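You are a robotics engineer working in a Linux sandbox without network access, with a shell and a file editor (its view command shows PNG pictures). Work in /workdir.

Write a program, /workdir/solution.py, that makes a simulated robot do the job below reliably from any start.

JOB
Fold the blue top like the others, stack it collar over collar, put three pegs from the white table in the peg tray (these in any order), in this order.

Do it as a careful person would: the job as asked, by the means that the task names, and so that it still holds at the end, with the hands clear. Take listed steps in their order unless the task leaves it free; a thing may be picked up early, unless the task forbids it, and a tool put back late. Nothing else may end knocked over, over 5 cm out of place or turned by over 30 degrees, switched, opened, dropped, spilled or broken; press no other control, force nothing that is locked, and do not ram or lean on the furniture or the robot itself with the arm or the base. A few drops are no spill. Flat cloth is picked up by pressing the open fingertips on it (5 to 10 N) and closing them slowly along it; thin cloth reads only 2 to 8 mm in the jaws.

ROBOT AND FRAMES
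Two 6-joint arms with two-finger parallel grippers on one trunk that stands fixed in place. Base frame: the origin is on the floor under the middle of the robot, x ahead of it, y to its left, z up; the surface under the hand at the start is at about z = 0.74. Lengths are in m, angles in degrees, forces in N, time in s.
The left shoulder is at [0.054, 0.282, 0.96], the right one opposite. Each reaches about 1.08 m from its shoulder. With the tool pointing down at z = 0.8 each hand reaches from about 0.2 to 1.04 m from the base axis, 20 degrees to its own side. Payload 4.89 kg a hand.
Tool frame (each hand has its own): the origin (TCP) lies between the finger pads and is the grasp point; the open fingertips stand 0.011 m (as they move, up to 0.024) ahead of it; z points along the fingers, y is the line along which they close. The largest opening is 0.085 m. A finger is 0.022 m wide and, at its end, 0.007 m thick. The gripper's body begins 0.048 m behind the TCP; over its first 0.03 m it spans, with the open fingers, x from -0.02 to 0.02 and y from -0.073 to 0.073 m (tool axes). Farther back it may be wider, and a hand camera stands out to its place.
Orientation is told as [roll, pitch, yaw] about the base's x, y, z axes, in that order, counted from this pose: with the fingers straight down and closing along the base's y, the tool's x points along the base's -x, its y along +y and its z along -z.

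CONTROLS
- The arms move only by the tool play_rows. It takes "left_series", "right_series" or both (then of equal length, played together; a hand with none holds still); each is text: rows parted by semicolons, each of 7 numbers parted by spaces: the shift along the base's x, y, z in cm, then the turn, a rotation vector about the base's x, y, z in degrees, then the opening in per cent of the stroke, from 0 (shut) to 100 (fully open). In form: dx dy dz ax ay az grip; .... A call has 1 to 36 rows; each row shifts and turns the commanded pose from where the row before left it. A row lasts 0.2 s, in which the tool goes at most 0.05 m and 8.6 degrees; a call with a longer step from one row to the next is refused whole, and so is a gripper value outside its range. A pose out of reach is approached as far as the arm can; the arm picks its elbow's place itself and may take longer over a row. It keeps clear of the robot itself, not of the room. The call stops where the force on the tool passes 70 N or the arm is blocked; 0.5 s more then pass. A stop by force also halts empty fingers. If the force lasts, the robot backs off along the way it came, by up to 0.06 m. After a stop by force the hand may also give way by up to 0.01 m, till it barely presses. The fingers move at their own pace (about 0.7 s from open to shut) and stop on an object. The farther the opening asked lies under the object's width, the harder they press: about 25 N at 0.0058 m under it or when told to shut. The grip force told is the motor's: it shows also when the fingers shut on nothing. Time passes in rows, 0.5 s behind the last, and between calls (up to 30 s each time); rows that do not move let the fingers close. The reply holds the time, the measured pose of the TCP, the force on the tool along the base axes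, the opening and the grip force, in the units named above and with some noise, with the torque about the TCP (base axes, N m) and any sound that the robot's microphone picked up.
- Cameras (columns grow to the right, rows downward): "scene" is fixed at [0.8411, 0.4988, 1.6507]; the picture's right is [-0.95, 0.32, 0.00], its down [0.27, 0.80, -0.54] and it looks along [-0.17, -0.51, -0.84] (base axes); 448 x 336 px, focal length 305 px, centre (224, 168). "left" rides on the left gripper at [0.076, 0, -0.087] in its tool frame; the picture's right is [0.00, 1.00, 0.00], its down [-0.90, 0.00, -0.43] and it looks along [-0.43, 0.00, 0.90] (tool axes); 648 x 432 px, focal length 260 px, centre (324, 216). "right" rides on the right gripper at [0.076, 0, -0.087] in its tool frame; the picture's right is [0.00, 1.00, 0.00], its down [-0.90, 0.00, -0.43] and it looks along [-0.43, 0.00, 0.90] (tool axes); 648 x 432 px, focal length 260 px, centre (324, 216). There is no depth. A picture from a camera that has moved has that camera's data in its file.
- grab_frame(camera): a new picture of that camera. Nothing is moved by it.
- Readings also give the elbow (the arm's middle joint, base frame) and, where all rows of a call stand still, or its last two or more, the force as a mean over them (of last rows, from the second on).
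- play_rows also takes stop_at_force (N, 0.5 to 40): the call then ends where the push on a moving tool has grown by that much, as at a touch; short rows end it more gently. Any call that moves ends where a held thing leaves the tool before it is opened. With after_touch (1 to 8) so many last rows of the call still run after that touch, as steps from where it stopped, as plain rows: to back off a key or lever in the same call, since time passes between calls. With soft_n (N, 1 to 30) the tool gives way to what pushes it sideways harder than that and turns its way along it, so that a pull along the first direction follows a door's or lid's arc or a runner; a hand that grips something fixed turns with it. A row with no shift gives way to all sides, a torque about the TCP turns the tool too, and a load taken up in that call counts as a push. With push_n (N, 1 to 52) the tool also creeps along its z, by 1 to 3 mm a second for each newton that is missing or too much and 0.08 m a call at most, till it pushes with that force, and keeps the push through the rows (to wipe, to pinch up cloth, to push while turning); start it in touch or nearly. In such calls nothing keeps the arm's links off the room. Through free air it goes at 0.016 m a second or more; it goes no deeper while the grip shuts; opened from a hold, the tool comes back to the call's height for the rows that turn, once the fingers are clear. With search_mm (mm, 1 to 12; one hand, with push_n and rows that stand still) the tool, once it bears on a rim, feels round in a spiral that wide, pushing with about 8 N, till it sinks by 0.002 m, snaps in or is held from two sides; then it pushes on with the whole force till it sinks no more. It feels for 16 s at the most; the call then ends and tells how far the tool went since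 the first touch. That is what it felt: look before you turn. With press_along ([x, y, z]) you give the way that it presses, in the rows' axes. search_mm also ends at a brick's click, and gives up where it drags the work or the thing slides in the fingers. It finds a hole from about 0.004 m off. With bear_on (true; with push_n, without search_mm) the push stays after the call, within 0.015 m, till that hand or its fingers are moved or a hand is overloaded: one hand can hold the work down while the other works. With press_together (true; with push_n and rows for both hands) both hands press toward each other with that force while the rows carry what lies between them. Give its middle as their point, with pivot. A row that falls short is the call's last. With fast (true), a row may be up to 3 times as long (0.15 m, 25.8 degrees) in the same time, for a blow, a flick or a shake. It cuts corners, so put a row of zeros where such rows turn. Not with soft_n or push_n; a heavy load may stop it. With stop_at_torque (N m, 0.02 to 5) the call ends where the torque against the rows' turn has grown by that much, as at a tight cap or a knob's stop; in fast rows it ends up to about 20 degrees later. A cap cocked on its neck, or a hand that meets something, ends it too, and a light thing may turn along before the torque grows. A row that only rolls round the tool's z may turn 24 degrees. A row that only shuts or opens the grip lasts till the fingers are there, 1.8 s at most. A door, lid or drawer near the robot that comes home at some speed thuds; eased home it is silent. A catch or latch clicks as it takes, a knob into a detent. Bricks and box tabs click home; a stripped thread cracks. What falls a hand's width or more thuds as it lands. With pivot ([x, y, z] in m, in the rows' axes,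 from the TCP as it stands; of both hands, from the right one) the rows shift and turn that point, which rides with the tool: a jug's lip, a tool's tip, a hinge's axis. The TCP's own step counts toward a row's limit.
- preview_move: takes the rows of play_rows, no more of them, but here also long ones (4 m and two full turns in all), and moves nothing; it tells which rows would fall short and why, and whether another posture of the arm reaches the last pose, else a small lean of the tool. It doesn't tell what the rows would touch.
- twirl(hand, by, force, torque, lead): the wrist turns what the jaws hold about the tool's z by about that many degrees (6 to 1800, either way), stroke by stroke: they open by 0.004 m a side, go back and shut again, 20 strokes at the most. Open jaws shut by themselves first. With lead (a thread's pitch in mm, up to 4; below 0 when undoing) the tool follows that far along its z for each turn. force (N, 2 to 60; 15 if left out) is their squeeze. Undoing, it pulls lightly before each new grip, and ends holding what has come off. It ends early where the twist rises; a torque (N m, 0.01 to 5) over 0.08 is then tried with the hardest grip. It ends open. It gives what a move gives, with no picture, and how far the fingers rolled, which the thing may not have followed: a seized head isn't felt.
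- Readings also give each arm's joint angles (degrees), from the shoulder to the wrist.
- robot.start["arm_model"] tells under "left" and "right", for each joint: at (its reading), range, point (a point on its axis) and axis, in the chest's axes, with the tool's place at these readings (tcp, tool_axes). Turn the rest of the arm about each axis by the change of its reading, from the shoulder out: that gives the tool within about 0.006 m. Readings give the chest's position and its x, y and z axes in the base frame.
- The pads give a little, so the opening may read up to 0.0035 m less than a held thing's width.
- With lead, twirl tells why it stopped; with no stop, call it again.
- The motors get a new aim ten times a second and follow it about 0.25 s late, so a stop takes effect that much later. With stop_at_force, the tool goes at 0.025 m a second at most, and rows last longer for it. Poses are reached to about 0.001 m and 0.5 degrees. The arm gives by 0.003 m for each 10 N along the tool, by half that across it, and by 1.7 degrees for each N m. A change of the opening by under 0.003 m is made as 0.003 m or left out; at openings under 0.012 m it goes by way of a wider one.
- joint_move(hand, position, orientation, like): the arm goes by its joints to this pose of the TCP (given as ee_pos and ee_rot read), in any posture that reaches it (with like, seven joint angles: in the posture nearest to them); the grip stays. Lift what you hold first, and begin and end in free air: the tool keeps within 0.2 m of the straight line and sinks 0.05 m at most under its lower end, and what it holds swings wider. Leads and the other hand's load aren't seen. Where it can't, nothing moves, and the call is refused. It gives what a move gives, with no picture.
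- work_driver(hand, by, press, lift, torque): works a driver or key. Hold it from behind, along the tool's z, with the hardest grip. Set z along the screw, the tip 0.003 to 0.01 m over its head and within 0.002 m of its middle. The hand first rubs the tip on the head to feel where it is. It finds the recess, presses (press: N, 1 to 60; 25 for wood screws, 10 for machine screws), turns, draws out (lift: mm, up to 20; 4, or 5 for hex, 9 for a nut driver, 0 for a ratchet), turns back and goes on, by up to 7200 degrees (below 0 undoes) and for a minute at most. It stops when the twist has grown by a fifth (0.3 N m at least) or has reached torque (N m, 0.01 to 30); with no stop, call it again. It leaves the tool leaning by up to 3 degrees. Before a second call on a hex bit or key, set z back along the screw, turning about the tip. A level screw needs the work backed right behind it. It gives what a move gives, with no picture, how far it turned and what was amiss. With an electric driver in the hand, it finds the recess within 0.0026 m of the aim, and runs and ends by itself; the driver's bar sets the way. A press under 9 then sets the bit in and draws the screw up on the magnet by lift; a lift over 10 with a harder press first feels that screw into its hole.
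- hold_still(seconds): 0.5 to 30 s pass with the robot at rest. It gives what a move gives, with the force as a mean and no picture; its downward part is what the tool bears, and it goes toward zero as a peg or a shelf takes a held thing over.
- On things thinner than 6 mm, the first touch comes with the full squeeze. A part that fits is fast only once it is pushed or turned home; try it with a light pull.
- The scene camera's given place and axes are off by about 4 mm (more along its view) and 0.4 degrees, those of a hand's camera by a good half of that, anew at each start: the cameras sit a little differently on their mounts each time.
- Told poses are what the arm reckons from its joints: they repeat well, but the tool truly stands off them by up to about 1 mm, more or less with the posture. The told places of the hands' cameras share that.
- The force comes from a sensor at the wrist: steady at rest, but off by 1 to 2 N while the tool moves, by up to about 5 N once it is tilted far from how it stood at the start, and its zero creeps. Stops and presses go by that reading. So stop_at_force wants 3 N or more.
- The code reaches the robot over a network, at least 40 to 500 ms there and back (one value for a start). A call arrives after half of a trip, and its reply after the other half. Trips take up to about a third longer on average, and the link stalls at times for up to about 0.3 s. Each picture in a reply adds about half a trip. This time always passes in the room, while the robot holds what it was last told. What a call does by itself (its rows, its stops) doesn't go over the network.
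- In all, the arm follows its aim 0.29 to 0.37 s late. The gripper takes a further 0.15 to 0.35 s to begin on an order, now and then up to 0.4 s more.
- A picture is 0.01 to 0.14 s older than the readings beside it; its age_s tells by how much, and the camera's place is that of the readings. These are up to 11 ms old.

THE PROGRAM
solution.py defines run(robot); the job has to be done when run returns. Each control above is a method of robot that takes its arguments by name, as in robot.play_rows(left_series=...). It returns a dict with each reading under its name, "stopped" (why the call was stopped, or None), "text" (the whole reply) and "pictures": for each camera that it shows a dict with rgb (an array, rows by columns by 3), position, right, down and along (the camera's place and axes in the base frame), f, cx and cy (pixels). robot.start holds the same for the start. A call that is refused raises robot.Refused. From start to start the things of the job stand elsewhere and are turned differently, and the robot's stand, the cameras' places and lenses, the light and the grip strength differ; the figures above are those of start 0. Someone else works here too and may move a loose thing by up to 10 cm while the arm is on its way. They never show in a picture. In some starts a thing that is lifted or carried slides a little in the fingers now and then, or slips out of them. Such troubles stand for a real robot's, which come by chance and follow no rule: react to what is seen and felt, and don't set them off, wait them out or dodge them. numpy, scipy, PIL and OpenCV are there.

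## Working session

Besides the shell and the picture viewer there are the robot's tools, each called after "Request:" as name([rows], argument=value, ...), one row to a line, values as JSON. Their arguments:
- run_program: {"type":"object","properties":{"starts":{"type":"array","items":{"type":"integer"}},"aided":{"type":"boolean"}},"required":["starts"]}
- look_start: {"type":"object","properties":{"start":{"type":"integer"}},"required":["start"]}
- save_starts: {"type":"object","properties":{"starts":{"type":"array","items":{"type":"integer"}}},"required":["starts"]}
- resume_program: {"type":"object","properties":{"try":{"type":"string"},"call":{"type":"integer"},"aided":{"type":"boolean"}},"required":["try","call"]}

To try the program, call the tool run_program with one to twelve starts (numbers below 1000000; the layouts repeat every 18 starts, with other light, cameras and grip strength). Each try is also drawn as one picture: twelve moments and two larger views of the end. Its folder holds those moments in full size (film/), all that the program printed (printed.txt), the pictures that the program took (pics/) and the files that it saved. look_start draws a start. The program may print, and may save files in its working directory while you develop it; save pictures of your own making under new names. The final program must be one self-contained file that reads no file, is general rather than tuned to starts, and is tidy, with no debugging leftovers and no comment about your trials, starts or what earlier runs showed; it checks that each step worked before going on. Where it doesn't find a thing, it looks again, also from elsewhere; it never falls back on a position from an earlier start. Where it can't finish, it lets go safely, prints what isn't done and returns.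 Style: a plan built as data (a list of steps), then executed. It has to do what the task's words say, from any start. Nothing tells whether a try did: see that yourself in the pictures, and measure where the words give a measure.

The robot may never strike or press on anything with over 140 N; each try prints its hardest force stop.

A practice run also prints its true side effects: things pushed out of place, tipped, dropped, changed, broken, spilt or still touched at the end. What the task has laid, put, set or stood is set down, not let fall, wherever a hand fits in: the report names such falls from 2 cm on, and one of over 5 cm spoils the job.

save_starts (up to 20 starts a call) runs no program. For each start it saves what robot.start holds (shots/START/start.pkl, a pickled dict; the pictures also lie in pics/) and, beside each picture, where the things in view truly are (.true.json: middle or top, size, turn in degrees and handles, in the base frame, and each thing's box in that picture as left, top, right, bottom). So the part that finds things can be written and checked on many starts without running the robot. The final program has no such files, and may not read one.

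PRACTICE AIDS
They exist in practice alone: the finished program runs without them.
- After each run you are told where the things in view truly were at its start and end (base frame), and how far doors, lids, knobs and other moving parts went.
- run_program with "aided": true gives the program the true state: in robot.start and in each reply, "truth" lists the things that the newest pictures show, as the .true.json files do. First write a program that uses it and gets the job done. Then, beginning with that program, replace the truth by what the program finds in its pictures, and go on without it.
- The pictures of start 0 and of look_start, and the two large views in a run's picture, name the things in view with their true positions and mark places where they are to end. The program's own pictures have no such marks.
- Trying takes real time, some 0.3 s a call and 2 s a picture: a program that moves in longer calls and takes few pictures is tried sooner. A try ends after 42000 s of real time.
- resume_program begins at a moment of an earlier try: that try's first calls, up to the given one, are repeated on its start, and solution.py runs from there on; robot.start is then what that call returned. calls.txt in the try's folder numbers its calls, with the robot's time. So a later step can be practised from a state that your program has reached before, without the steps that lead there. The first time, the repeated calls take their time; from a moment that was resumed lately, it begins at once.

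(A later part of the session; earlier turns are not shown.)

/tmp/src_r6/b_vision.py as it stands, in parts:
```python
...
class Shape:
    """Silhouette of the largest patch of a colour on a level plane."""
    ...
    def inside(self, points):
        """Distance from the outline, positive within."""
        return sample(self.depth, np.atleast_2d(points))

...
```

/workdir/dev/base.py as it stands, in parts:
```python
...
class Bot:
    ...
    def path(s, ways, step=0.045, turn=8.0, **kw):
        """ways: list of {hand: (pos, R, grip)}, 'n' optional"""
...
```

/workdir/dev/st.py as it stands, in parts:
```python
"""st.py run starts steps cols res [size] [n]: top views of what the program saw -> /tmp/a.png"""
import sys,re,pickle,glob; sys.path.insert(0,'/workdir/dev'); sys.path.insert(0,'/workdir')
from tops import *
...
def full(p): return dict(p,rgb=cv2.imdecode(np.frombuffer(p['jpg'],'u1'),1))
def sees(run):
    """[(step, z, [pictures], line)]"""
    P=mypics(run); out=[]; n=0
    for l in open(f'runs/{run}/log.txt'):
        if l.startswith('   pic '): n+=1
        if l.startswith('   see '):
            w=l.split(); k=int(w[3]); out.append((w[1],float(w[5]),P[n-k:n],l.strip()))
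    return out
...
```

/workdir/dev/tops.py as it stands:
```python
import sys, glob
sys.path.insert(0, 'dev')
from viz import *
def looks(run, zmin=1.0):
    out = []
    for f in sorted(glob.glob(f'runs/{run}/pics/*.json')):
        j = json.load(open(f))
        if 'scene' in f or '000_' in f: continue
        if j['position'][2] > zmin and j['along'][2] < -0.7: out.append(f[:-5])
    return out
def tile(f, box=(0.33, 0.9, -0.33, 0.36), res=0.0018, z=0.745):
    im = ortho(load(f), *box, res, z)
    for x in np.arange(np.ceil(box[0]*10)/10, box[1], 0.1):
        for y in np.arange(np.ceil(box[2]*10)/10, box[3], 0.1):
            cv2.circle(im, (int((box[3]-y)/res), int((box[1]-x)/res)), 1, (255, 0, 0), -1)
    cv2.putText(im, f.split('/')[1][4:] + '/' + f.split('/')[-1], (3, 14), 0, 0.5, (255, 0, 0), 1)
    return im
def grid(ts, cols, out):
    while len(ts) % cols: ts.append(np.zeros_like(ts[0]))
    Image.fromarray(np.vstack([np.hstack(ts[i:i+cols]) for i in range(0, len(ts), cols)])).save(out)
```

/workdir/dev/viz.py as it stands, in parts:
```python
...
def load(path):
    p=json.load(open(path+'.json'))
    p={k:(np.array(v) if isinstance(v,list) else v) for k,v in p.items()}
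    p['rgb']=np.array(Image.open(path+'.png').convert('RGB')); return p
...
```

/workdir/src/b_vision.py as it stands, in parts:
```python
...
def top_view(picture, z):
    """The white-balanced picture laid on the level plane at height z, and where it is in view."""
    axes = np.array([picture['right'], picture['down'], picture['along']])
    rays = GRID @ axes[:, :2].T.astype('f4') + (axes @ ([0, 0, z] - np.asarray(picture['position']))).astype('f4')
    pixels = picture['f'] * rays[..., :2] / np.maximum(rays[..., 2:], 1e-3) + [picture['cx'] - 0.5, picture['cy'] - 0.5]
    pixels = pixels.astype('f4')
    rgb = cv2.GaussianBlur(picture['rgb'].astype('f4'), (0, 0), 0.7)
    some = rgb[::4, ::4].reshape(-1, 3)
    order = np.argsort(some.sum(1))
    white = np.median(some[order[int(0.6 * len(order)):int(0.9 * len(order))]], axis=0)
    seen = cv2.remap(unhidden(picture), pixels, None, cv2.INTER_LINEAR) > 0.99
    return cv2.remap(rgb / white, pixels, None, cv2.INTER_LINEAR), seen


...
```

```bash
cd /workdir; sed -n '/STEP check_fold/,/STEP take_corner/p' runs/019_start275/log.txt | cut -c1-240 | grep -v "pic " | head -40; cat src/c_layout.py
```

```text
STEP check_fold
   mv t=246.2 wall=5772 | l [0.817, 0.113, 1.04, -13.0, 0.0, 0.0] F[0.5, -0.8, -0.4] w0.0848 | r [0.7, -0.307, 1.08, 45.0, 0.0, 0.0] F[0.8, -0.5, 0.1] w0.0852 
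   see check_fold n 1 z 0.757 area 0.048 marks 345 whole True {'centre': [0.82, 0.108, 0.754], 'corners': [[0.955, 0.045, 0.748], [0.935, 0.217, 0.744], [0.711, 0.198, 0.765], [0.734, 0.0, 0.754]], 'own_corners': [[0.921, 0.148, 0.75], [0.9
   note bundle ([0.832, 0.112], 6.3) size [0.233, 0.213] fill 0.97 stick 0.007 collar 0.95 [0.1, -0.011] rough 0.031 pile ([0.944, -0.209], 0.7) None
DONE check_fold  ([0.548, 0.122], -1.8)
STEP stack
   mv t=249.3 wall=5785 | r [0.845, -0.217, 1.08, 5.0, 0.0, 0.0] F[-0.1, -0.5, -0.3] w0.0852 | l [0.7, 0.3, 1.08, -45.0, 0.0, 0.0] F[-0.1, -0.1, 0.5] w0.0848 
   mv t=253.7 wall=5803 | l [0.895, 0.27, 0.95, -84.0, 0.0, 0.0] F[-0.3, -0.1, 0.0] w0.0852 | r [0.842, -0.053, 0.95, 96.0, 0.0, 0.0] F[0.4, -0.4, -0.1] w0.0852 
   mv t=260.0 wall=6122 | l [0.888, 0.172, 0.756, -84.0, 1.0, -12.0] F[0.4, -1.5, 2.6] w0.0065 | r [0.909, 0.06, 0.76, 76.0, 8.0, 34.0] F[1.0, 0.0, 0.6] w0.0036 
   mv t=262.7 wall=6282 | l [0.742, 0.168, 0.993, -84.0, 1.0, -12.0] F[0.6, -1.7, -1.2] w0.0060 | r [0.763, 0.032, 0.993, 76.0, -1.0, 12.0] F[0.2, 1.1, -0.7] w0.0032 
   mv t=267.0 wall=6531 | l [0.991, -0.14, 0.834, -89.0, 47.0, -33.0] F[1.9, -5.2, -1.5] w0.0060 | r [0.999, -0.277, 0.834, 71.0, 10.0, 12.0] F[0.4, 1.4, 0.8] w0.0036 
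   mv t=270.1 wall=6641 | l [1.004, -0.127, 0.904, -89.0, 50.0, -33.0] F[2.3, -3.0, -1.1] w0.0348 | r [1.059, -0.276, 0.89, 71.0, 26.0, 12.0] F[2.1, -0.9, -0.6] w0.0352 
DONE stack  ([0.548, 0.122], -1.8)
STEP square_up
   mv t=273.9 wall=6654 | r [0.845, -0.217, 1.081, 5.0, 0.0, 0.0] F[0.7, -0.4, 0.2] w0.0852 | l [0.7, 0.3, 1.08, -45.0, 0.0, 0.0] F[0.1, -0.2, 0.6] w0.0852 
   see square_up n 1 z 0.798 area 0.044 marks 264 whole True {'centre': [0.92, -0.171, 0.796], 'corners': [[1.053, -0.101, 0.792], [0.856, -0.068, 0.764], [0.823, -0.216, 0.807], [1.026, -0.313, 0.794]], 'own_corners': [[1.037, -0.169, 0.78
   note bundle ([0.938, -0.19], -9.1) size [0.219, 0.218] fill 0.93 stick 0.007 collar 0.91 [0.118, -0.017] rough 0.026 pile ([0.945, -0.208], 0.7) None
   note edges [[0.006, 0.035], [0.017, 0.008], [0.022, -0.003], [-0.009, -0.04]]
   note tug [0.866, -0.268] [-1.0, -0.012] 0.035
   mv t=276.2 wall=6663 | l [0.7, 0.3, 1.08, -45.0, 0.0, 0.0] F[-0.2, 0.0, 0.3] w0.0852 | r [0.866, -0.268, 0.95, 5.0, 0.0, 0.0] F[0.5, -0.5, 0.1] w0.0852 
   mv t=282.1 wall=6827 | r [0.902, -0.268, 0.797, 91.0, -0.0, 0.0] F[0.6, -0.6, -0.6] w0.0068 
   mv t=283.4 wall=6901 | r [0.867, -0.268, 0.803, 91.0, -0.0, 0.0] F[0.2, -0.6, 0.6] w0.0068 
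   mv t=286.6 wall=7007 | r [0.827, -0.268, 0.873, 91.0, -0.0, 0.0] F[0.3, -0.2, -0.5] w0.0348 
   mv t=289.9 wall=7022 | r [0.845, -0.217, 1.081, 5.0, 0.0, 0.0] F[-0.2, -0.7, -0.1] w0.0848 | l [0.7, 0.3, 1.08, -45.0, 0.0, 0.0] F[0.0, 1.0, -0.4] w0.0852 
   see square_up n 1 z 0.798 area 0.045 marks 323 whole True {'centre': [0.912, -0.175, 0.796], 'corners': [[1.053, -0.1, 0.791], [0.855, -0.071, 0.763], [0.849, -0.284, 0.796], [0.987, -0.331, 0.78]], 'own_corners': [[1.037, -0.168, 0.787]
   note bundle ([0.927, -0.196], -14.0) size [0.211, 0.23] fill 0.93 stick 0.009 collar 0.78 [0.103, -0.029] rough 0.022 pile ([0.945, -0.208], 0.7) the folded top measures 0.211 by 0.230 m
   note edges [[-0.002, 0.019], [0.049, 0.006], [0.004, 0.007], [-0.009, -0.036]]
   note tug [1.01, -0.266] [1.0, 0.012] 0.049
   mv t=293.2 wall=7033 | l [0.7, 0.3, 1.08, -45.0, 0.0, 0.0] F[0.1, -0.1, -0.1] w0.0852 | r [1.01, -0.266, 0.95, 5.0, 19.0, 0.0] F[0.7, -1.8, -0.4] w0.0848 
   mv t=299.6 wall=7154 | r [0.979, -0.251, 0.802, 71.0, 9.0, 25.0] F[1.2, -0.9, -0.4] w0.0024 
   mv t=300.9 wall=7189 | r [1.028, -0.251, 0.803, 71.0, 15.0, 25.0] F[0.8, -1.0, 0.6] w0.0024 
   mv t=303.4 wall=7228 | r [1.068, -0.25, 0.888, 71.0, 28.0, 25.0] F[2.0, -1.6, -0.1] w0.0355 
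   mv t=306.2 wall=7235 | r [0.845, -0.217, 1.081, 5.0, 0.0, 0.0] F[0.4, -0.2, 0.3] w0.0852 | l [0.7, 0.3, 1.08, -45.0, 0.0, 0.0] F[0.0, -0.3, -0.5] w0.0852 
   see square_up n 1 z 0.798 area 0.046 marks 326 whole True {'centre': [0.919, -0.175, 0.796], 'corners': [[1.053, -0.1, 0.791], [0.855, -0.071, 0.763], [0.82, -0.221, 0.8], [1.015, -0.32, 0.784]], 'own_corners': [[1.037, -0.168, 0.786], [
   note bundle ([0.935, -0.194], -13.7) size [0.219, 0.223] fill 0.93 stick 0.007 collar 0.59 [0.109, -0.017] rough 0.024 pile ([0.945, -0.208], 0.7) the collar does not show in the middle
   note edges [[0.004, 0.027], [0.025, 0.006], [0.01, -0.007], [-0.011, -0.036]]
DONE square_up the top lies 0.036 m off the edges of the pile ([0.548, 0.122], -1.8)
STEP take_corner
STEP check_fold
   mv t=461.9 wall=10094 | l [0.815, 0.115, 1.04, -12.0, 0.0, 0.0] F[-0.3, 0.5, 0.0] w0.0852 | r [0.7, -0.305, 1.08, 45.0, 0.0, 0.0] F[0.6, -0.4, 0.0] w0.0852 


# ---------------------------------------------------------------- the top's pattern and the room it needs

# Half of the flat top's outline: distance below the tips of the collar, distance from the middle.
NECK, SHOULDER, CUFF_TOP, CUFF_LOW = (0.0, 0.056), (0.049, 0.153), (0.13, 0.272), (0.212, 0.2)
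ARMPIT, HEM = (0.199, 0.173), (0.478, 0.17)
HALF = np.array([(HEM[0], 0.0), HEM, ARMPIT, CUFF_LOW, CUFF_TOP, (0.082, 0.215), SHOULDER, (0.016, 0.072), NECK, (0.014, 0.0)])


def half(side, points=HALF):
    """Those points on the given side of the pattern, ordered anticlockwise."""
    return (np.asarray(points) * [1, side])[::int(side)]


WHOLE = np.vstack([half(1), half(-1)[1:]])
FLANK = np.vstack([[(0.36, HEM[1])], HALF[2:]])
BELOW_SHOULDERS = np.vstack([half(-1, HALF[:6]), half(1, HALF[1:6])])


def cells_of(corners):
    """Cells of GRID inside a polygon."""
    pixels = np.round((np.asarray(corners) - GRID[0, 0]) / CELL)[:, ::-1].astype('i4')
    return cv2.fillPoly(np.zeros(GRID.shape[:2], 'u1'), [pixels], 1) > 0


def footprint(frame, size):
    return cells_of(frame.at(*rectangle(size).T))


def swept(*polygons):
    """Cells of GRID that a thing covers on its straight way between these places."""
    return cells_of(cv2.convexHull(np.vstack(polygons).astype('f4'))[:, 0])


def clearance(taken):
    """Distance of each cell of GRID from the taken ones."""
    return cv2.distanceTransform((~taken).astype('u1'), cv2.DIST_L2, 5) * CELL


def nearest_cell(allowed, point):
    cells = GRID[allowed].astype(float)
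    return cells[np.linalg.norm(cells - point, axis=1).argmin()] if len(cells) else None


def folding_place(edge, pile, taken):
    """Frame for the flat top, collar towards the robot: left of the pile, clear of what is taken, in reach of both hands."""
    free = clearance(taken)
    outline = along_outline(WHOLE, 0.03)[0]
    necks = np.mgrid[0.3:0.8:0.01, pile.origin[1] + 0.25:0.8:0.01].reshape(2, -1).T
    options = []
    for turn in range(-20, 21, 5):
        def spots(points):
            return necks[:, None] + Frame((0, 0), turn).at(*np.asarray(points).T)

        far = np.max([distance(h, spots(half(SIDE[h], [(0.458, 0.148), (0.42, 0.05), (0.14, -0.04)]))).max(1) for h in HANDS], axis=0)
        cramped = np.maximum(0, 0.29 - spots([(0, -0.148), (0, 0.148)])[..., 0].min(1))
        cramped += np.maximum(0, 0.3 - distance('left', spots([(0.04, 0.08)]))[:, 0])
        cramped += np.maximum(0, 0.28 - np.linalg.norm(spots([(0, -0.148)])[:, 0] - [0.06, 0.28], axis=1))
        overhang = np.maximum(0, edge + 0.025 - spots([(0.02, -0.08), (0.02, 0.08), (0.1, -0.272), (0.1, 0.272)])[..., 0].min(1))
        walled = np.maximum(0, spots([(0.458, -0.148), (0.458, 0.148)])[..., 0].max(1) - edge - WALL + 0.085)
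        crowded = np.maximum(0, 0.03 - sample(free, spots(outline)).min(1))
        cost = (np.maximum(far, 0.9) + 4 * np.maximum(0, far - 1.05) + 2 * (overhang + walled) + 10 * (cramped + crowded)
                + 0.001 * abs(turn) + 0.02 * np.linalg.norm(necks - [edge + 0.06, pile.origin[1]], axis=1))
        options.append((cost.min(), Frame(necks[cost.argmin()], turn)))
    return min(options, key=lambda option: option[0])[1]


def spreading_place(edge, taken):
    """Frame, square to the table, of the line on which the held edge of the top is laid while it is spread."""
    x = max(edge + 0.03, 0.35)
    things = GRID[taken & (GRID[..., 0] < x + 0.42)]
    return Frame((x, np.max(things[:, 1] + np.where(things[:, 0] < x + 0.12, 0.28, 0.21), initial=0.0)), 0)
```

```bash
cd /workdir; cat > /tmp/cs.py <<'EOF'
import re,glob,sys
for run in sys.argv[1:]:
  for d in sorted(glob.glob(f'runs/{run}_start*'),key=lambda d:int(d.split('start')[1])%18):
    L=open(d+'/log.txt').read().split('\n'); s=int(d.split('start')[1])
    for i,l in enumerate(L):
        if l=='STEP stack':
            mv=[]; j=i+1
            while j<len(L) and not L[j].startswith(('DONE','FAILED')): 
                if L[j].startswith('   mv'): mv.append(L[j])
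                j+=1
            b0=[x for x in L[max(0,i-6):i] if 'note bundle' in x]
            nxt=[x for x in L[j:j+12] if 'note' in x][:2]
            print(f'{d[5:]} L{s%18}', re.sub(r' pile.*','',b0[-1][15:]) if b0 else '')
            if len(mv)>2: print('     ',re.sub(r'F\[[^]]*\]|wall=\d+|\.0(?=[,\]])','',mv[2][6:]))
            for x in nxt: print('        ',re.sub(r' pile \(\[[^]]*\],',' pile',x[8:])[:150])
EOF
python3 /tmp/cs.py 018 019 | cut -c1-170
```

```text
018_start252 L0 ([0.863, -0.012], 3.0) size [0.24, 0.212] fill 0.97 stick 0.004 collar 0.97 [0.088, -0.011] rough 0.025
      t=355.7  | r [0.866, -0.074, 0.754, 3, 0, 0]  w0.0068 
         bundle ([0.874, -0.497], -6.1) size [0.228, 0.222] fill 0.95 stick 0.005 collar 0.94 [0.088, -0.008] rough 0.025 pile -3.0) None
         edges [0.008, 0.001, 0.005, -0.009, -0.006, -0.01, -0.012, -0.008]
018_start254 L2 ([0.726, 0.404], -13.0) size [0.229, 0.194] fill 0.97 stick 0.005 collar 0.94 [0.094, 0.019] rough 0.046
      t=241.6  | l [0.8, 0.458, 0.756, -103, -3, -12]  w0.0076 | r [0.775, 0.348, 0.761, 57, 20, 31]  w0.0083 
         bundle ([0.54, 0.034], 0.8) size [0.218, 0.2] fill 0.95 stick 0.006 collar 0.85 [0.112, 0.022] rough 0.039 pile 3.1) the folded top is rumpled
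         edges [-0.005, -0.004, 0.012, 0.006, 0.002, 0.017, -0.002, 0.003]
018_start257 L5 ([0.827, 0.103], -0.0) size [0.227, 0.202] fill 0.96 stick 0.006 collar 0.90 [0.103, 0.01] rough 0.037
      t=254.4  | l [0.892, 0.173, 0.756, -90, -0, -12]  w0.0079 | r [0.89, 0.054, 0.759, 80, 5, 29]  w0.0067 
         bundle ([0.985, -0.215], -0.0) size [0.202, 0.202] fill 0.95 stick 0.012 collar 0.50 [0.085, 0.031] rough 0.028 pile 1.4) the folded top measures 0.20
         edges [0.048, 0.058, -0.025, -0.012, -0.015, -0.017, 0.051, 0.022]
018_start258 L6 ([0.739, 0.4], -12.0) size [0.236, 0.202] fill 0.93 stick 0.006 collar 0.97 [0.076, 0.022] rough 0.028
      t=254.6  | l [0.839, 0.453, 0.741, -102, -3, -12]  w0.0792 | r [0.82, 0.326, 0.756, 58, 20, 32]  w0.0792 STOP the left hand fell short
         bundle ([0.477, 0.038], 6.0) size [0.216, 0.207] fill 0.95 stick 0.005 collar 0.97 [0.097, 0.016] rough 0.017 pile 3.0) None
         edges [-0.002, -0.007, 0.029, 0.015, -0.004, 0.029, -0.008, -0.011]
018_start259 L7 ([0.726, 0.312], -14.0) size [0.239, 0.207] fill 0.97 stick 0.006 collar 0.58 [0.091, 0.016] rough 0.035
      t=294.2  | r [0.719, 0.249, 0.756, -14, 12, -3]  w0.0063 
         bundle ([0.513, -0.081], -7.5) size [0.225, 0.214] fill 0.93 stick 0.006 collar 0.85 [0.088, -0.02] rough 0.030 pile -9.8) None
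         edges [0.015, -0.01, 0.023, 0.006, -0.001, 0.009, -0.02, -0.011]
018_start261 L9 ([0.745, 0.223], -22.1) size [0.23, 0.21] fill 0.96 stick 0.008 collar 0.90 [0.094, 0.001] rough 0.027
      t=262.5  | l [0.823, 0.259, 0.756, -112, -5, -11]  w0.0088 | r [0.776, 0.145, 0.756, 68, 5, 11]  w0.0085 
         bundle ([0.572, -0.098], -4.2) size [0.226, 0.209] fill 0.97 stick 0.007 collar 0.95 [0.109, -0.002] rough 0.022 pile -5.4) None
         edges [0.005, 0.002, -0.008, -0.003, -0.001, -0.001, -0.006, 0.002]
018_start262 L10 ([0.713, 0.378], -20.7) size [0.236, 0.209] fill 0.97 stick 0.005 collar 0.87 [0.082, -0.002] rough 0.027
      t=238.0  | l [0.782, 0.416, 0.756, -111, -4, -11]  w0.0076 | r [0.737, 0.3, 0.758, 69, 8, 22]  w0.0076 
         bundle ([0.583, 0.048], -17.2) size [0.228, 0.212] fill 0.98 stick 0.005 collar 0.93 [0.091, -0.008] rough 0.020 pile -18.3) None
         edges [-0.003, -0.005, -0.002, 0.003, -0.004, 0.002, -0.012, 0.002]
018_start263 L11 ([0.858, 0.05], -11.1) size [0.228, 0.209] fill 0.97 stick 0.005 collar 0.94 [0.112, 0.022] rough 0.025
      t=260.6  | l [0.937, 0.096, 0.76, -81, 5, -31]  w0.0043 | r [0.91, -0.015, 0.759, 79, 5, 25]  w0.0072 
         bundle ([0.877, -0.312], 6.7) size [0.224, 0.208] fill 0.95 stick 0.007 collar 0.96 [0.109, 0.013] rough 0.020 pile 0.1) None
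         edges [-0.0, -0.006, 0.01, 0.008, -0.02, -0.008, 0.012, 0.004]
018_start265 L13 ([0.733, 0.337], -16.6) size [0.237, 0.193] fill 0.96 stick 0.004 collar 0.92 [0.088, 0.016] rough 0.026
      t=287.0  | r [0.725, 0.283, 0.758, -7, 24, -3]  w0.0070 
         bundle ([0.678, 0.018], -6.5) size [0.217, 0.197] fill 0.90 stick 0.007 collar 0.65 [0.094, -0.008] rough 0.024 pile -17.7) None
         edges [0.019, -0.024, 0.038, 0.025, 0.003, 0.032, -0.002, -0.007]
018_start266 L14 ([0.845, 0.069], -1.7) size [0.229, 0.205] fill 0.96 stick 0.007 collar 0.84 [0.097, -0.032] rough 0.037
      t=239.9  | l [0.913, 0.116, 0.757, -82, 2, -16]  w0.0039 | r [0.895, -0.002, 0.76, 88, 1, 33]  w0.0064 
         bundle ([0.911, -0.244], -21.9) size [0.362, 0.18] fill 0.81 stick 0.012 collar 0.61 [0.121, 0.004] rough 0.050 pile 7.5) the folded top measures 0.36
         edges [0.008, -0.12, 0.019, 0.157, 0.018, -0.022, -0.007, 0.049]
018_start268 L16 ([0.795, 0.108], -0.0) size [0.235, 0.2] fill 0.95 stick 0.004 collar 0.84 [0.085, -0.008] rough 0.029
      t=245.9  | l [0.846, 0.162, 0.756, -90, -0, -12]  w0.0076 | r [0.846, 0.038, 0.758, 90, 0, 19]  w0.0080 
         bundle ([0.743, -0.255], 5.8) size [0.227, 0.201] fill 0.96 stick 0.005 collar 0.86 [0.097, 0.004] rough 0.023 pile 6.4) None
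         edges [-0.002, 0.005, 0.001, -0.003, 0.0, 0.002, -0.004, 0.015]
019_start270 L0 ([0.868, 0.005], 0.0) size [0.229, 0.21] fill 0.93 stick 0.010 collar 0.58 [0.121, -0.002] rough 0.033
      t=292.4  | r [0.868, -0.058, 0.754, 0, 0, 0]  w0.0070 
         bundle ([0.88, -0.508], -12.8) size [0.225, 0.208] fill 0.93 stick 0.009 collar 0.94 [0.109, 0.001] rough 0.024 pile -3.7) None
         edges [[0.014, 0.011], [-0.001, -0.006], [-0.008, -0.007], [0.024, -0.003]]
019_start273 L3 ([0.682, 0.18], 3.0) size [0.223, 0.205] fill 0.97 stick 0.004 collar 0.77 [0.106, -0.008] rough 0.036
      t=233.5  | l [0.735, 0.237, 0.756, -87, 1, -12]  w0.0072 | r [0.746, 0.113, 0.756, 93, -1, 12]  w0.0072 
         bundle ([0.57, -0.211], 5.4) size [0.221, 0.204] fill 0.98 stick 0.005 collar 0.75 [0.103, -0.005] rough 0.038 pile 11.2) None
         edges [[0.01, 0.005], [0.003, 0.002], [0.014, -0.005], [-0.001, -0.017]]
019_start274 L4 ([0.734, 0.365], -9.0) size [0.24, 0.218] fill 0.97 stick 0.005 collar 0.89 [0.079, -0.008] rough 0.025
      t=231.3  | l [0.793, 0.41, 0.756, -99, -2, -12]  w0.0096 | r [0.777, 0.294, 0.76, 71, 11, 33]  w0.0052 
         bundle ([0.633, 0.035], -6.2) size [0.224, 0.22] fill 0.98 stick 0.010 collar 0.94 [0.103, -0.005] rough 0.019 pile -1.3) None
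         edges [[-0.005, -0.016], [0.016, -0.001], [0.004, 0.001], [-0.011, -0.022]]
019_start275 L5 ([0.832, 0.112], 6.3) size [0.233, 0.213] fill 0.97 stick 0.007 collar 0.95 [0.1, -0.011] rough 0.031
      t=260.0  | l [0.888, 0.172, 0.756, -84, 1, -12]  w0.0065 | r [0.909, 0.06, 0.76, 76, 8, 34]  w0.0036 
         bundle ([0.938, -0.19], -9.1) size [0.219, 0.218] fill 0.93 stick 0.007 collar 0.91 [0.118, -0.017] rough 0.026 pile 0.7) None
         edges [[0.006, 0.035], [0.017, 0.008], [0.022, -0.003], [-0.009, -0.04]]
019_start275 L5 ([0.832, 0.103], 2.7) size [0.231, 0.203] fill 0.97 stick 0.006 collar 0.94 [0.1, -0.002] rough 0.036
      t=474.1  | l [0.892, 0.166, 0.756, -87, 1, -12]  w0.0068 | r [0.899, 0.047, 0.761, 83, 5, 37]  w0.0065 
         bundle ([0.954, -0.201], 0.0) size [0.208, 0.214] fill 0.96 stick 0.008 collar 0.93 [0.103, -0.014] rough 0.026 pile 0.7) the folded top measures 0.20
         edges [[0.018, 0.027], [-0.007, -0.002], [0.0, 0.001], [-0.005, -0.012]]
019_start276 L6 ([0.736, 0.364], -5.6) size [0.238, 0.2] fill 0.97 stick 0.004 collar 0.97 [0.082, -0.008] rough 0.037
      t=245.4  | l [0.791, 0.413, 0.756, -96, -1, -12]  w0.0076 | r [0.788, 0.302, 0.761, 64, 16, 33]  w0.0040 
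         bundle ([0.481, 0.031], 3.2) size [0.228, 0.209] fill 0.97 stick 0.004 collar 0.96 [0.1, -0.005] rough 0.026 pile 2.0) None
         edges [[-0.009, -0.01], [0.031, 0.007], [-0.004, 0.006], [-0.008, -0.005]]
019_start278 L8 ([0.692, 0.231], -6.9) size [0.236, 0.207] fill 0.97 stick 0.006 collar 0.97 [0.085, -0.005] rough 0.031
      t=228.9  | l [0.751, 0.281, 0.756, -97, -1, -12]  w0.0085 | r [0.733, 0.159, 0.756, 83, 1, 12]  w0.0080 
         bundle ([0.61, -0.142], -0.6) size [0.221, 0.208] fill 0.97 stick 0.007 collar 0.93 [0.106, 0.001] rough 0.021 pile 0.1) None
         edges [[0.002, -0.002], [0.004, 0.006], [-0.006, -0.008], [0.018, -0.002]]
019_start283 L13 ([0.735, 0.314], -12.1) size [0.232, 0.21] fill 0.97 stick 0.005 collar 0.96 [0.091, -0.008] rough 0.032
      t=259.8  | l [0.799, 0.356, 0.756, -102, -3, -12]  w0.0068 | r [0.774, 0.234, 0.758, 78, 5, 23]  w0.0068 
         bundle ([0.692, 0.002], -17.5) size [0.219, 0.214] fill 0.98 stick 0.006 collar 0.94 [0.106, -0.002] rough 0.024 pile -17.3) None
         edges [[0.003, 0.004], [-0.002, -0.001], [-0.012, -0.014], [0.001, -0.002]]
019_start302 L14 ([0.83, 0.101], -1.4) size [0.226, 0.219] fill 0.97 stick 0.003 collar 0.85 [0.112, -0.017] rough 0.032
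      t=258.9  | r [0.828, 0.03, 0.754, -1, 0, -0]  w0.0076 
         bundle ([0.966, -0.253], 8.8) size [0.227, 0.234] fill 0.94 stick 0.016 collar 0.84 [0.106, -0.017] rough 0.022 pile 6.3) the folded top measures 0.22
         edges [[-0.006, 0.01], [0.005, 0.002], [-0.014, -0.005], [-0.012, -0.012]]
019_start302 L14 ([0.833, 0.082], -7.1) size [0.229, 0.204] fill 0.97 stick 0.005 collar 0.82 [0.1, 0.007] rough 0.030
      t=460.4  | r [0.826, 0.024, 0.754, -7, 0, -0]  w0.0096 
         bundle ([0.968, -0.252], 3.6) size [0.222, 0.201] fill 0.96 stick 0.011 collar 0.95 [0.106, 0.001] rough 0.020 pile 5.6) None
         edges [[0.009, 0.005], [0.014, -0.007], [-0.003, -0.001], [0.006, -0.0]]
019_start320 L14 ([0.848, 0.067], -1.1) size [0.225, 0.22] fill 0.97 stick 0.005 collar 0.68 [0.1, 0.01] rough 0.032
      t=281.3  | l [0.916, 0.131, 0.757, -81, 2, -14]  w0.0068 | r [0.908, 0.017, 0.759, 79, 6, 29]  w0.0065 
         bundle ([0.962, -0.25], 4.2) size [0.225, 0.222] fill 0.97 stick 0.010 collar 0.74 [0.103, 0.028] rough 0.022 pile 7.5) the collar does not show in th
         edges [[0.005, -0.01], [0.013, 0.005], [-0.014, -0.012], [-0.007, -0.011]]
019_start320 L14 ([0.851, 0.063], -3.7) size [0.223, 0.223] fill 0.96 stick 0.007 collar 0.83 [0.103, -0.011] rough 0.030
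      t=520.1  | r [0.846, -0.003, 0.754, -4, 0, -0]  w0.0076 
         bundle ([0.95, -0.253], -12.7) size [0.211, 0.226] fill 0.95 stick 0.012 collar 0.85 [0.106, -0.008] rough 0.022 pile -6.7) the folded top measures 0.
         edges [[0.015, 0.01], [0.012, 0.006], [-0.013, -0.018], [-0.004, -0.003]]
019_start284 L14 ([0.839, 0.079], -5.7) size [0.228, 0.212] fill 0.96 stick 0.007 collar 0.82 [0.109, -0.017] rough 0.026
      t=266.0  | r [0.833, 0.018, 0.754, -6, 0, -0]  w0.0073 
         bundle ([0.97, -0.247], 1.7) size [0.218, 0.209] fill 0.96 stick 0.010 collar 0.91 [0.103, -0.014] rough 0.025 pile 7.3) None
         edges [[0.012, 0.015], [0.011, -0.008], [0.002, -0.004], [-0.0, -0.01]]
019_start285 L15 ([0.726, 0.364], -12.8) size [0.225, 0.203] fill 0.93 stick 0.006 collar 0.87 [0.109, -0.014] rough 0.026
      t=238.7  | l [0.798, 0.402, 0.756, -103, -3, -12]  w0.0076 | r [0.771, 0.281, 0.76, 77, 7, 31]  w0.0072 
         bundle ([0.645, 0.017], 0.0) size [0.218, 0.21] fill 0.94 stick 0.008 collar 0.95 [0.112, -0.005] rough 0.016 pile -2.2) None
         edges [[0.032, 0.033], [-0.029, -0.017], [-0.032, -0.016], [0.029, 0.01]]
```

```bash
cd /workdir; python3 dev/st.py 019 284,302,320 lay_by_hem,fold_hems,fold_sleeves,tuck,draw,check_fold 7 0.0022 0.66,0.56; grep -E "^STEP|^DONE" runs/019_start302/log.txt | sed -n '15,32p' | cut -c1-100 | tr '\n' ' '
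```

```text
STEP lay_by_hem DONE lay_by_hem  ([0.588, 0.076], 0.0) STEP fold_hems DONE fold_hems  ([0.588, 0.076], 0.0) STEP fold_sleeves DONE fold_sleeves  ([0.588, 0.076], 0.0) STEP tuck_sides DONE tuck_sides  ([0.588, 0.076], 0.0) STEP draw_onto_table DONE draw_onto_table  ([0.652, 0.076], 0.0) STEP fold_in_half DONE fold_in_half  ([0.652, 0.076], 0.0) STEP check_fold DONE check_fold  ([0.652, 0.076], 0.0) STEP stack DONE stack  ([0.652, 0.076], 0.0) STEP square_up DONE square_up the folded top measures 0.227 by 0.234 m ([0.652, 0.076], 0.0) 
```

View /tmp/a.png

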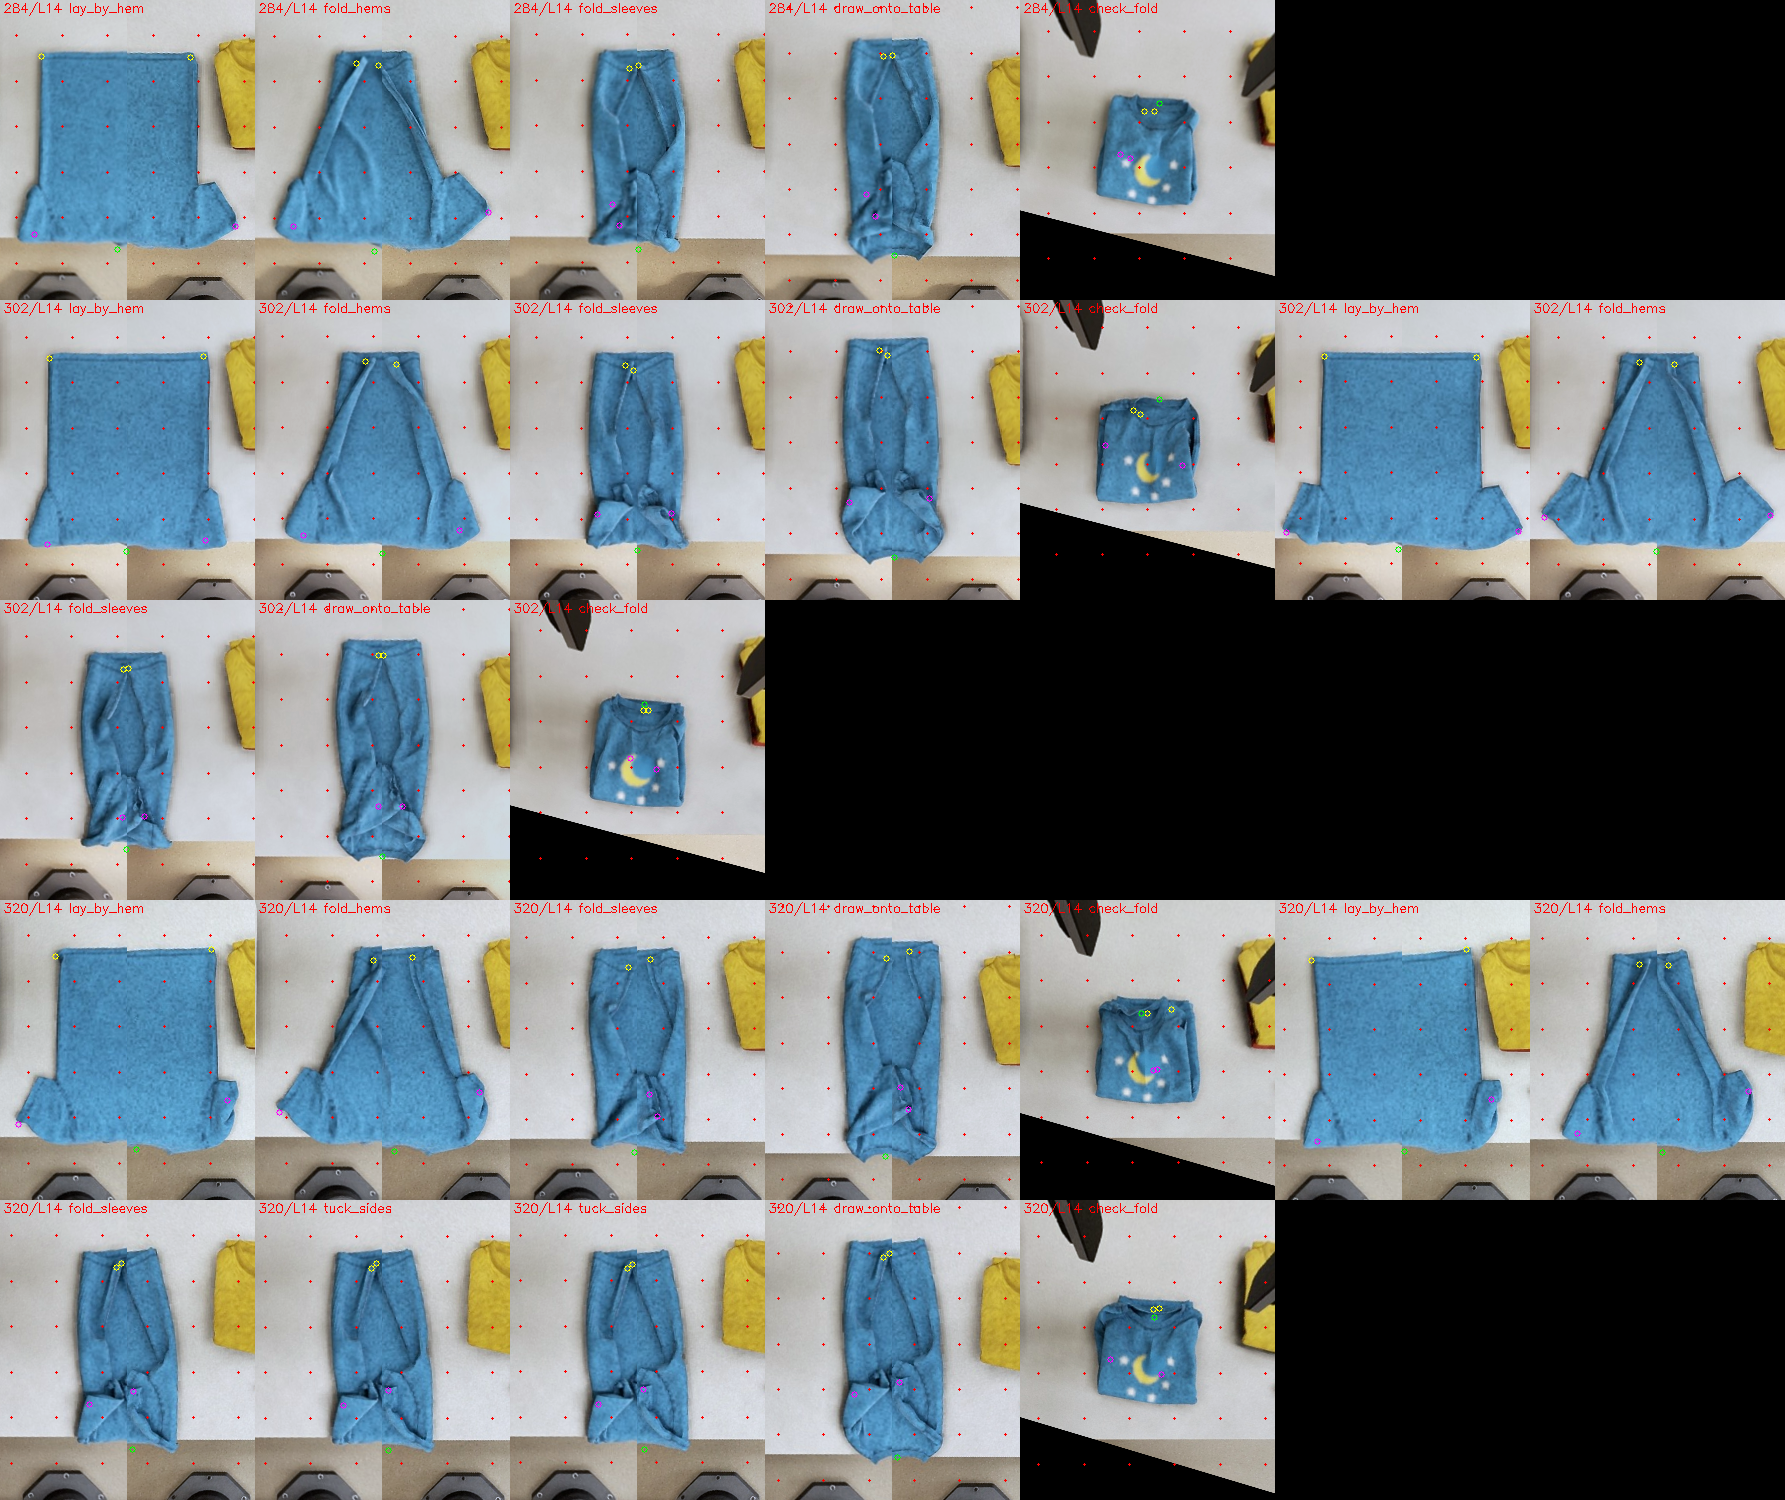

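```bash
cd /workdir; cat > /tmp/sc.py <<'EOF'
import sys; sys.path.insert(0,'/workdir/dev'); sys.path.insert(0,'/workdir')
from st import *
import ast
res={'check_fold':[], 'square_up':[]}
for d in sorted(glob.glob('runs/01[89]_start*')):
    run=d[5:]
    for t,z,p,l in sees(run):
        if t not in res or '{' not in l: continue
        T=ast.literal_eval(l[l.index('{'):l.index('}')+1])
        s=S.Shape([full(q) for q in p],S.blue,z)
        C=np.array(T['corners']); ins=s.inside(C[:,:2])
        res[t]+=list(zip(ins,C[:,2]-z))
        if t=='square_up' and '019' in run: print(run,np.round(ins,3),np.round(C[:,2]-z,3),T['top_z'], 'cam',np.round(p[0]['position'],2))
for t,v in res.items():
    v=np.array(v); print(t,len(v),'inside mean %.4f median %.4f sd %.4f'%(v[:,0].mean(),np.median(v[:,0]),v[:,0].std()),'dz',np.round(np.percentile(v[:,1],[10,50,90]),3))
EOF
python3 /tmp/sc.py; python3 - <<'EOF'
import json,glob
for f in sorted(glob.glob('/workdir/shots/*/pics/*scene.true.json'))[:3]:
    J=json.load(open(f)); J=J if isinstance(J,list) else J.get('things',J)
    for t in J:
        if 'folded' in t['name']: print({k:v for k,v in t.items() if k!='box'})
EOF
```

```text
019_start270 [-0.005 -0.004  0.002  0.002] [-0.004 -0.006  0.005  0.001] 0.828 cam [ 0.8  -0.48  1.19]
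019_start273 [-0.005 -0.006 -0.003 -0.003] [-0.003 -0.007 -0.005 -0.001] 0.824 cam [ 0.49 -0.23  1.19]
019_start274 [-0.001  0.002  0.001  0.   ] [-0.005 -0.005  0.006  0.006] 0.826 cam [0.57 0.05 1.19]
019_start275 [-0.007 -0.006 -0.    -0.004] [-0.006 -0.034  0.009 -0.004] 0.847 cam [ 0.77 -0.22  1.19]
019_start275 [-0.007 -0.003 -0.003 -0.008] [-0.007 -0.035 -0.002 -0.018] 0.843 cam [ 0.77 -0.22  1.19]
019_start275 [-0.007 -0.004  0.002 -0.008] [-0.007 -0.035  0.002 -0.014] 0.843 cam [ 0.77 -0.22  1.19]
019_start275 [ 0.008 -0.011 -0.004 -0.004] [ 0.006 -0.012  0.001  0.011] 0.826 cam [ 0.77 -0.22  1.19]
019_start275 [ 0.008 -0.011 -0.004 -0.005] [ 0.006 -0.011  0.002  0.006] 0.823 cam [ 0.77 -0.22  1.19]
019_start276 [-0.006 -0.004  0.002  0.002] [-0.009 -0.009  0.003  0.01 ] 0.82 cam [0.43 0.06 1.19]
019_start276 [-0.005 -0.003  0.002  0.004] [-0.006 -0.006 -0.001  0.022] 0.826 cam [0.43 0.06 1.19]
019_start278 [-0.007  0.    -0.003 -0.003] [-0.01  -0.006  0.001  0.005] 0.83 cam [ 0.54 -0.16  1.19]
019_start283 [-0.002 -0.004 -0.006 -0.003] [-0.006 -0.002 -0.007  0.002] 0.825 cam [0.63 0.03 1.19]
019_start284 [-0.007 -0.008 -0.004 -0.001] [-0.004 -0.004 -0.004 -0.001] 0.829 cam [ 0.77 -0.26  1.19]
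019_start285 [-0.007 -0.009 -0.005 -0.006] [-0.013 -0.018 -0.007 -0.013] 0.82 cam [0.55 0.06 1.19]
019_start285 [-0.011 -0.009 -0.003 -0.006] [-0.016 -0.01  -0.011 -0.01 ] 0.819 cam [0.55 0.06 1.19]
019_start285 [-0.011 -0.003 -0.002 -0.007] [-0.015 -0.008  0.006 -0.01 ] 0.82 cam [0.55 0.06 1.19]
019_start302 [-0.007 -0.013  0.001  0.003] [-0.004 -0.015 -0.005  0.008] 0.833 cam [ 0.77 -0.26  1.19]
019_start302 [-0.013 -0.013  0.002  0.002] [-0.014 -0.015 -0.004  0.003] 0.829 cam [ 0.77 -0.25  1.19]
019_start320 [-0.01  -0.003 -0.    -0.001] [-0.001 -0.006  0.004 -0.01 ] 0.823 cam [ 0.77 -0.26  1.19]
019_start320 [-0.01  -0.002  0.002 -0.016] [-0.015 -0.006 -0.003 -0.012] 0.828 cam [ 0.77 -0.25  1.19]
check_fold 100 inside mean -0.0039 median -0.0041 sd 0.0043 dz [-0.014 -0.005  0.005]
square_up 140 inside mean -0.0043 median -0.0040 sd 0.0050 dz [-0.015 -0.005  0.006]
{'name': 'folded pyjama top', 'centre': [0.72, -0.38, 0.771], 'size': [0.215, 0.244, 0.021], 'yaw': -111.0, 'tilt': 0, 'foot_top_z': [0.761, 0.781]}
{'name': 'folded pyjama top', 'centre': [0.715, -0.385, 0.75], 'size': [0.215, 0.244, 0.021], 'yaw': -113.0, 'tilt': 0, 'foot_top_z': [0.738, 0.762]}
{'name': 'folded pyjama top', 'centre': [0.588, 0.047, 0.771], 'size': [0.215, 0.244, 0.021], 'yaw': -107.0, 'tilt': 0, 'foot_top_z': [0.761, 0.781]}
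{'name': 'folded pyjama top', 'centre': [0.584, 0.039, 0.75], 'size': [0.215, 0.244, 0.021], 'yaw': -110.0, 'tilt': 0, 'foot_top_z': [0.738, 0.762]}
```

```bash
cd /workdir; cat /tmp/hf.py; diff <(sed -n '/def fold_in_half/,/def inspect/p' /tmp/src_r5/d_job.py) <(sed -n '/def fold_in_half/,/def inspect/p' src/d_job.py); cat dev/r5.py | head -30; python3 dev/st.py 019 270,273,274,275,276,278,283,285 fold_sleeves,tuck_sides,check_fold 6 0.0016 0.54,0.42
```

```text
import sys,re,glob,ast; sys.path.insert(0,'/workdir/dev'); sys.path.insert(0,'/workdir')
from st import *
for d in sorted(glob.glob(f'runs/{sys.argv[1]}_start*'),key=lambda d:int(d.split('start')[1])%18):
    L=open(d+'/log.txt').read().splitlines()
    for i,l in enumerate(L):
        if l.startswith('DONE fold_in_half'):
            m=re.search(r'\(\[([-0-9.]+), ([-0-9.]+)\], ([-0-9.]+)\)',l).groups(); F=S.Frame(np.array(m[:2],float),float(m[2]))
            out=[]
            for x in L[i-3:i]:
                out.append(' '.join('%s(%3d %3d|%3d %3d)'%(h,*F.local(v[:2])*1000,np.array(v[4:6])@F.u,np.array(v[4:6])@F.v) for h,v in ((h,ast.literal_eval(v)) for h,v in re.findall(r'\| (.) (\[.*?\])',x))))
            pre=[x for x in L[:i] if x.startswith('   see')][-1]; post=[x for x in L[i:] if x.startswith('   see')][0]
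            T=[ast.literal_eval(x[x.index('{'):x.index('}')+1]) for x in (pre,post)]
            nb=[x for x in L[i:] if 'note bundle' in x][0]; m=re.search(r'\(\[([-0-9.]+), ([-0-9.]+)\], ([-0-9.]+)\)',nb).groups()
            print(d[-3:],'L%-2d'%(int(d[-3:])%18),' > '.join(out[:2]),'neck',*[(F.local(t['neck'][:2])*1000).round().astype(int) for t in T],'hem',*[(F.local(np.mean(t['own_corners'][:2],0)[:2])*1000).round().astype(int) for t in T],'box',(F.local(np.array(m[:2],float))*1000).round(),'%.0f'%(float(m[2])-F.turn))
9c9
<         middle = (self.side_at('left', hem - 0.04) - self.side_at('right', hem - 0.04)) / 2
---
>         middle = np.mean([SIDE[h] * self.side_at(h, hem - a) for h in HANDS for a in (0.04, 0.1, 0.16)])
15c15,16
<         ways = {}
---
>         stretched = max(0.0, distance('right', frame.at(hem - back, -0.08)) - 0.98)
>         ways, across = {}, middle - 0.005 - 0.2 * stretched     # the collar drifts left, the more so the more that hand leans
17c18
<             start, end = a - back - 0.006 * (back > 0), hem - back - a + K['flush']
---
>             start, end = a - back - 0.006 * (back > 0), hem - back - a + 0.006
19c20
<                                                                      (end - 0.035, b + middle, TABLE + 0.07), (end, b + middle, z))]
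---
>                                                                      (end - 0.035, b + across, TABLE + 0.07), (end, b + across, z))]
24c25
<     def inspect(self, place, ground):
---
>     def inspect(self, place, ground, slack=0.0):

NAMES = 'hem sleeve tuck two'.split()
VARIANTS = {
    0: (.094, .090, .21, 1),
    14: (.088, .086, .21, 2),
    2: (.094, .084, .21, 1),
    6: (.088, .090, .205, 1),
    7: (.094, .090, .21, 0),
    10: (.094, .090, .205, 1),
    5: (.088, .084, .21, 1),
    11: (.094, .090, .215, 1),
    16: (.088, .090, .21, 1),
    3: (.094, .084, .21, 0),
    9: (.094, .090, .21, 1),
    13: (.088, .086, .21, 0)}
def before(job, name):
    if wall() > 10500: raise Late()
def after(job, name, complaint):
    if name == 'survey': K.update(zip(NAMES, VARIANTS.get(DEV['layout'], VARIANTS[0])))
    if name == 'check_fold' and complaint: say('IGNORED', complaint); return None
    if name == 'square_up':
        DEV['passes'] += 1
        return complaint or 'forced'
    return complaint
```

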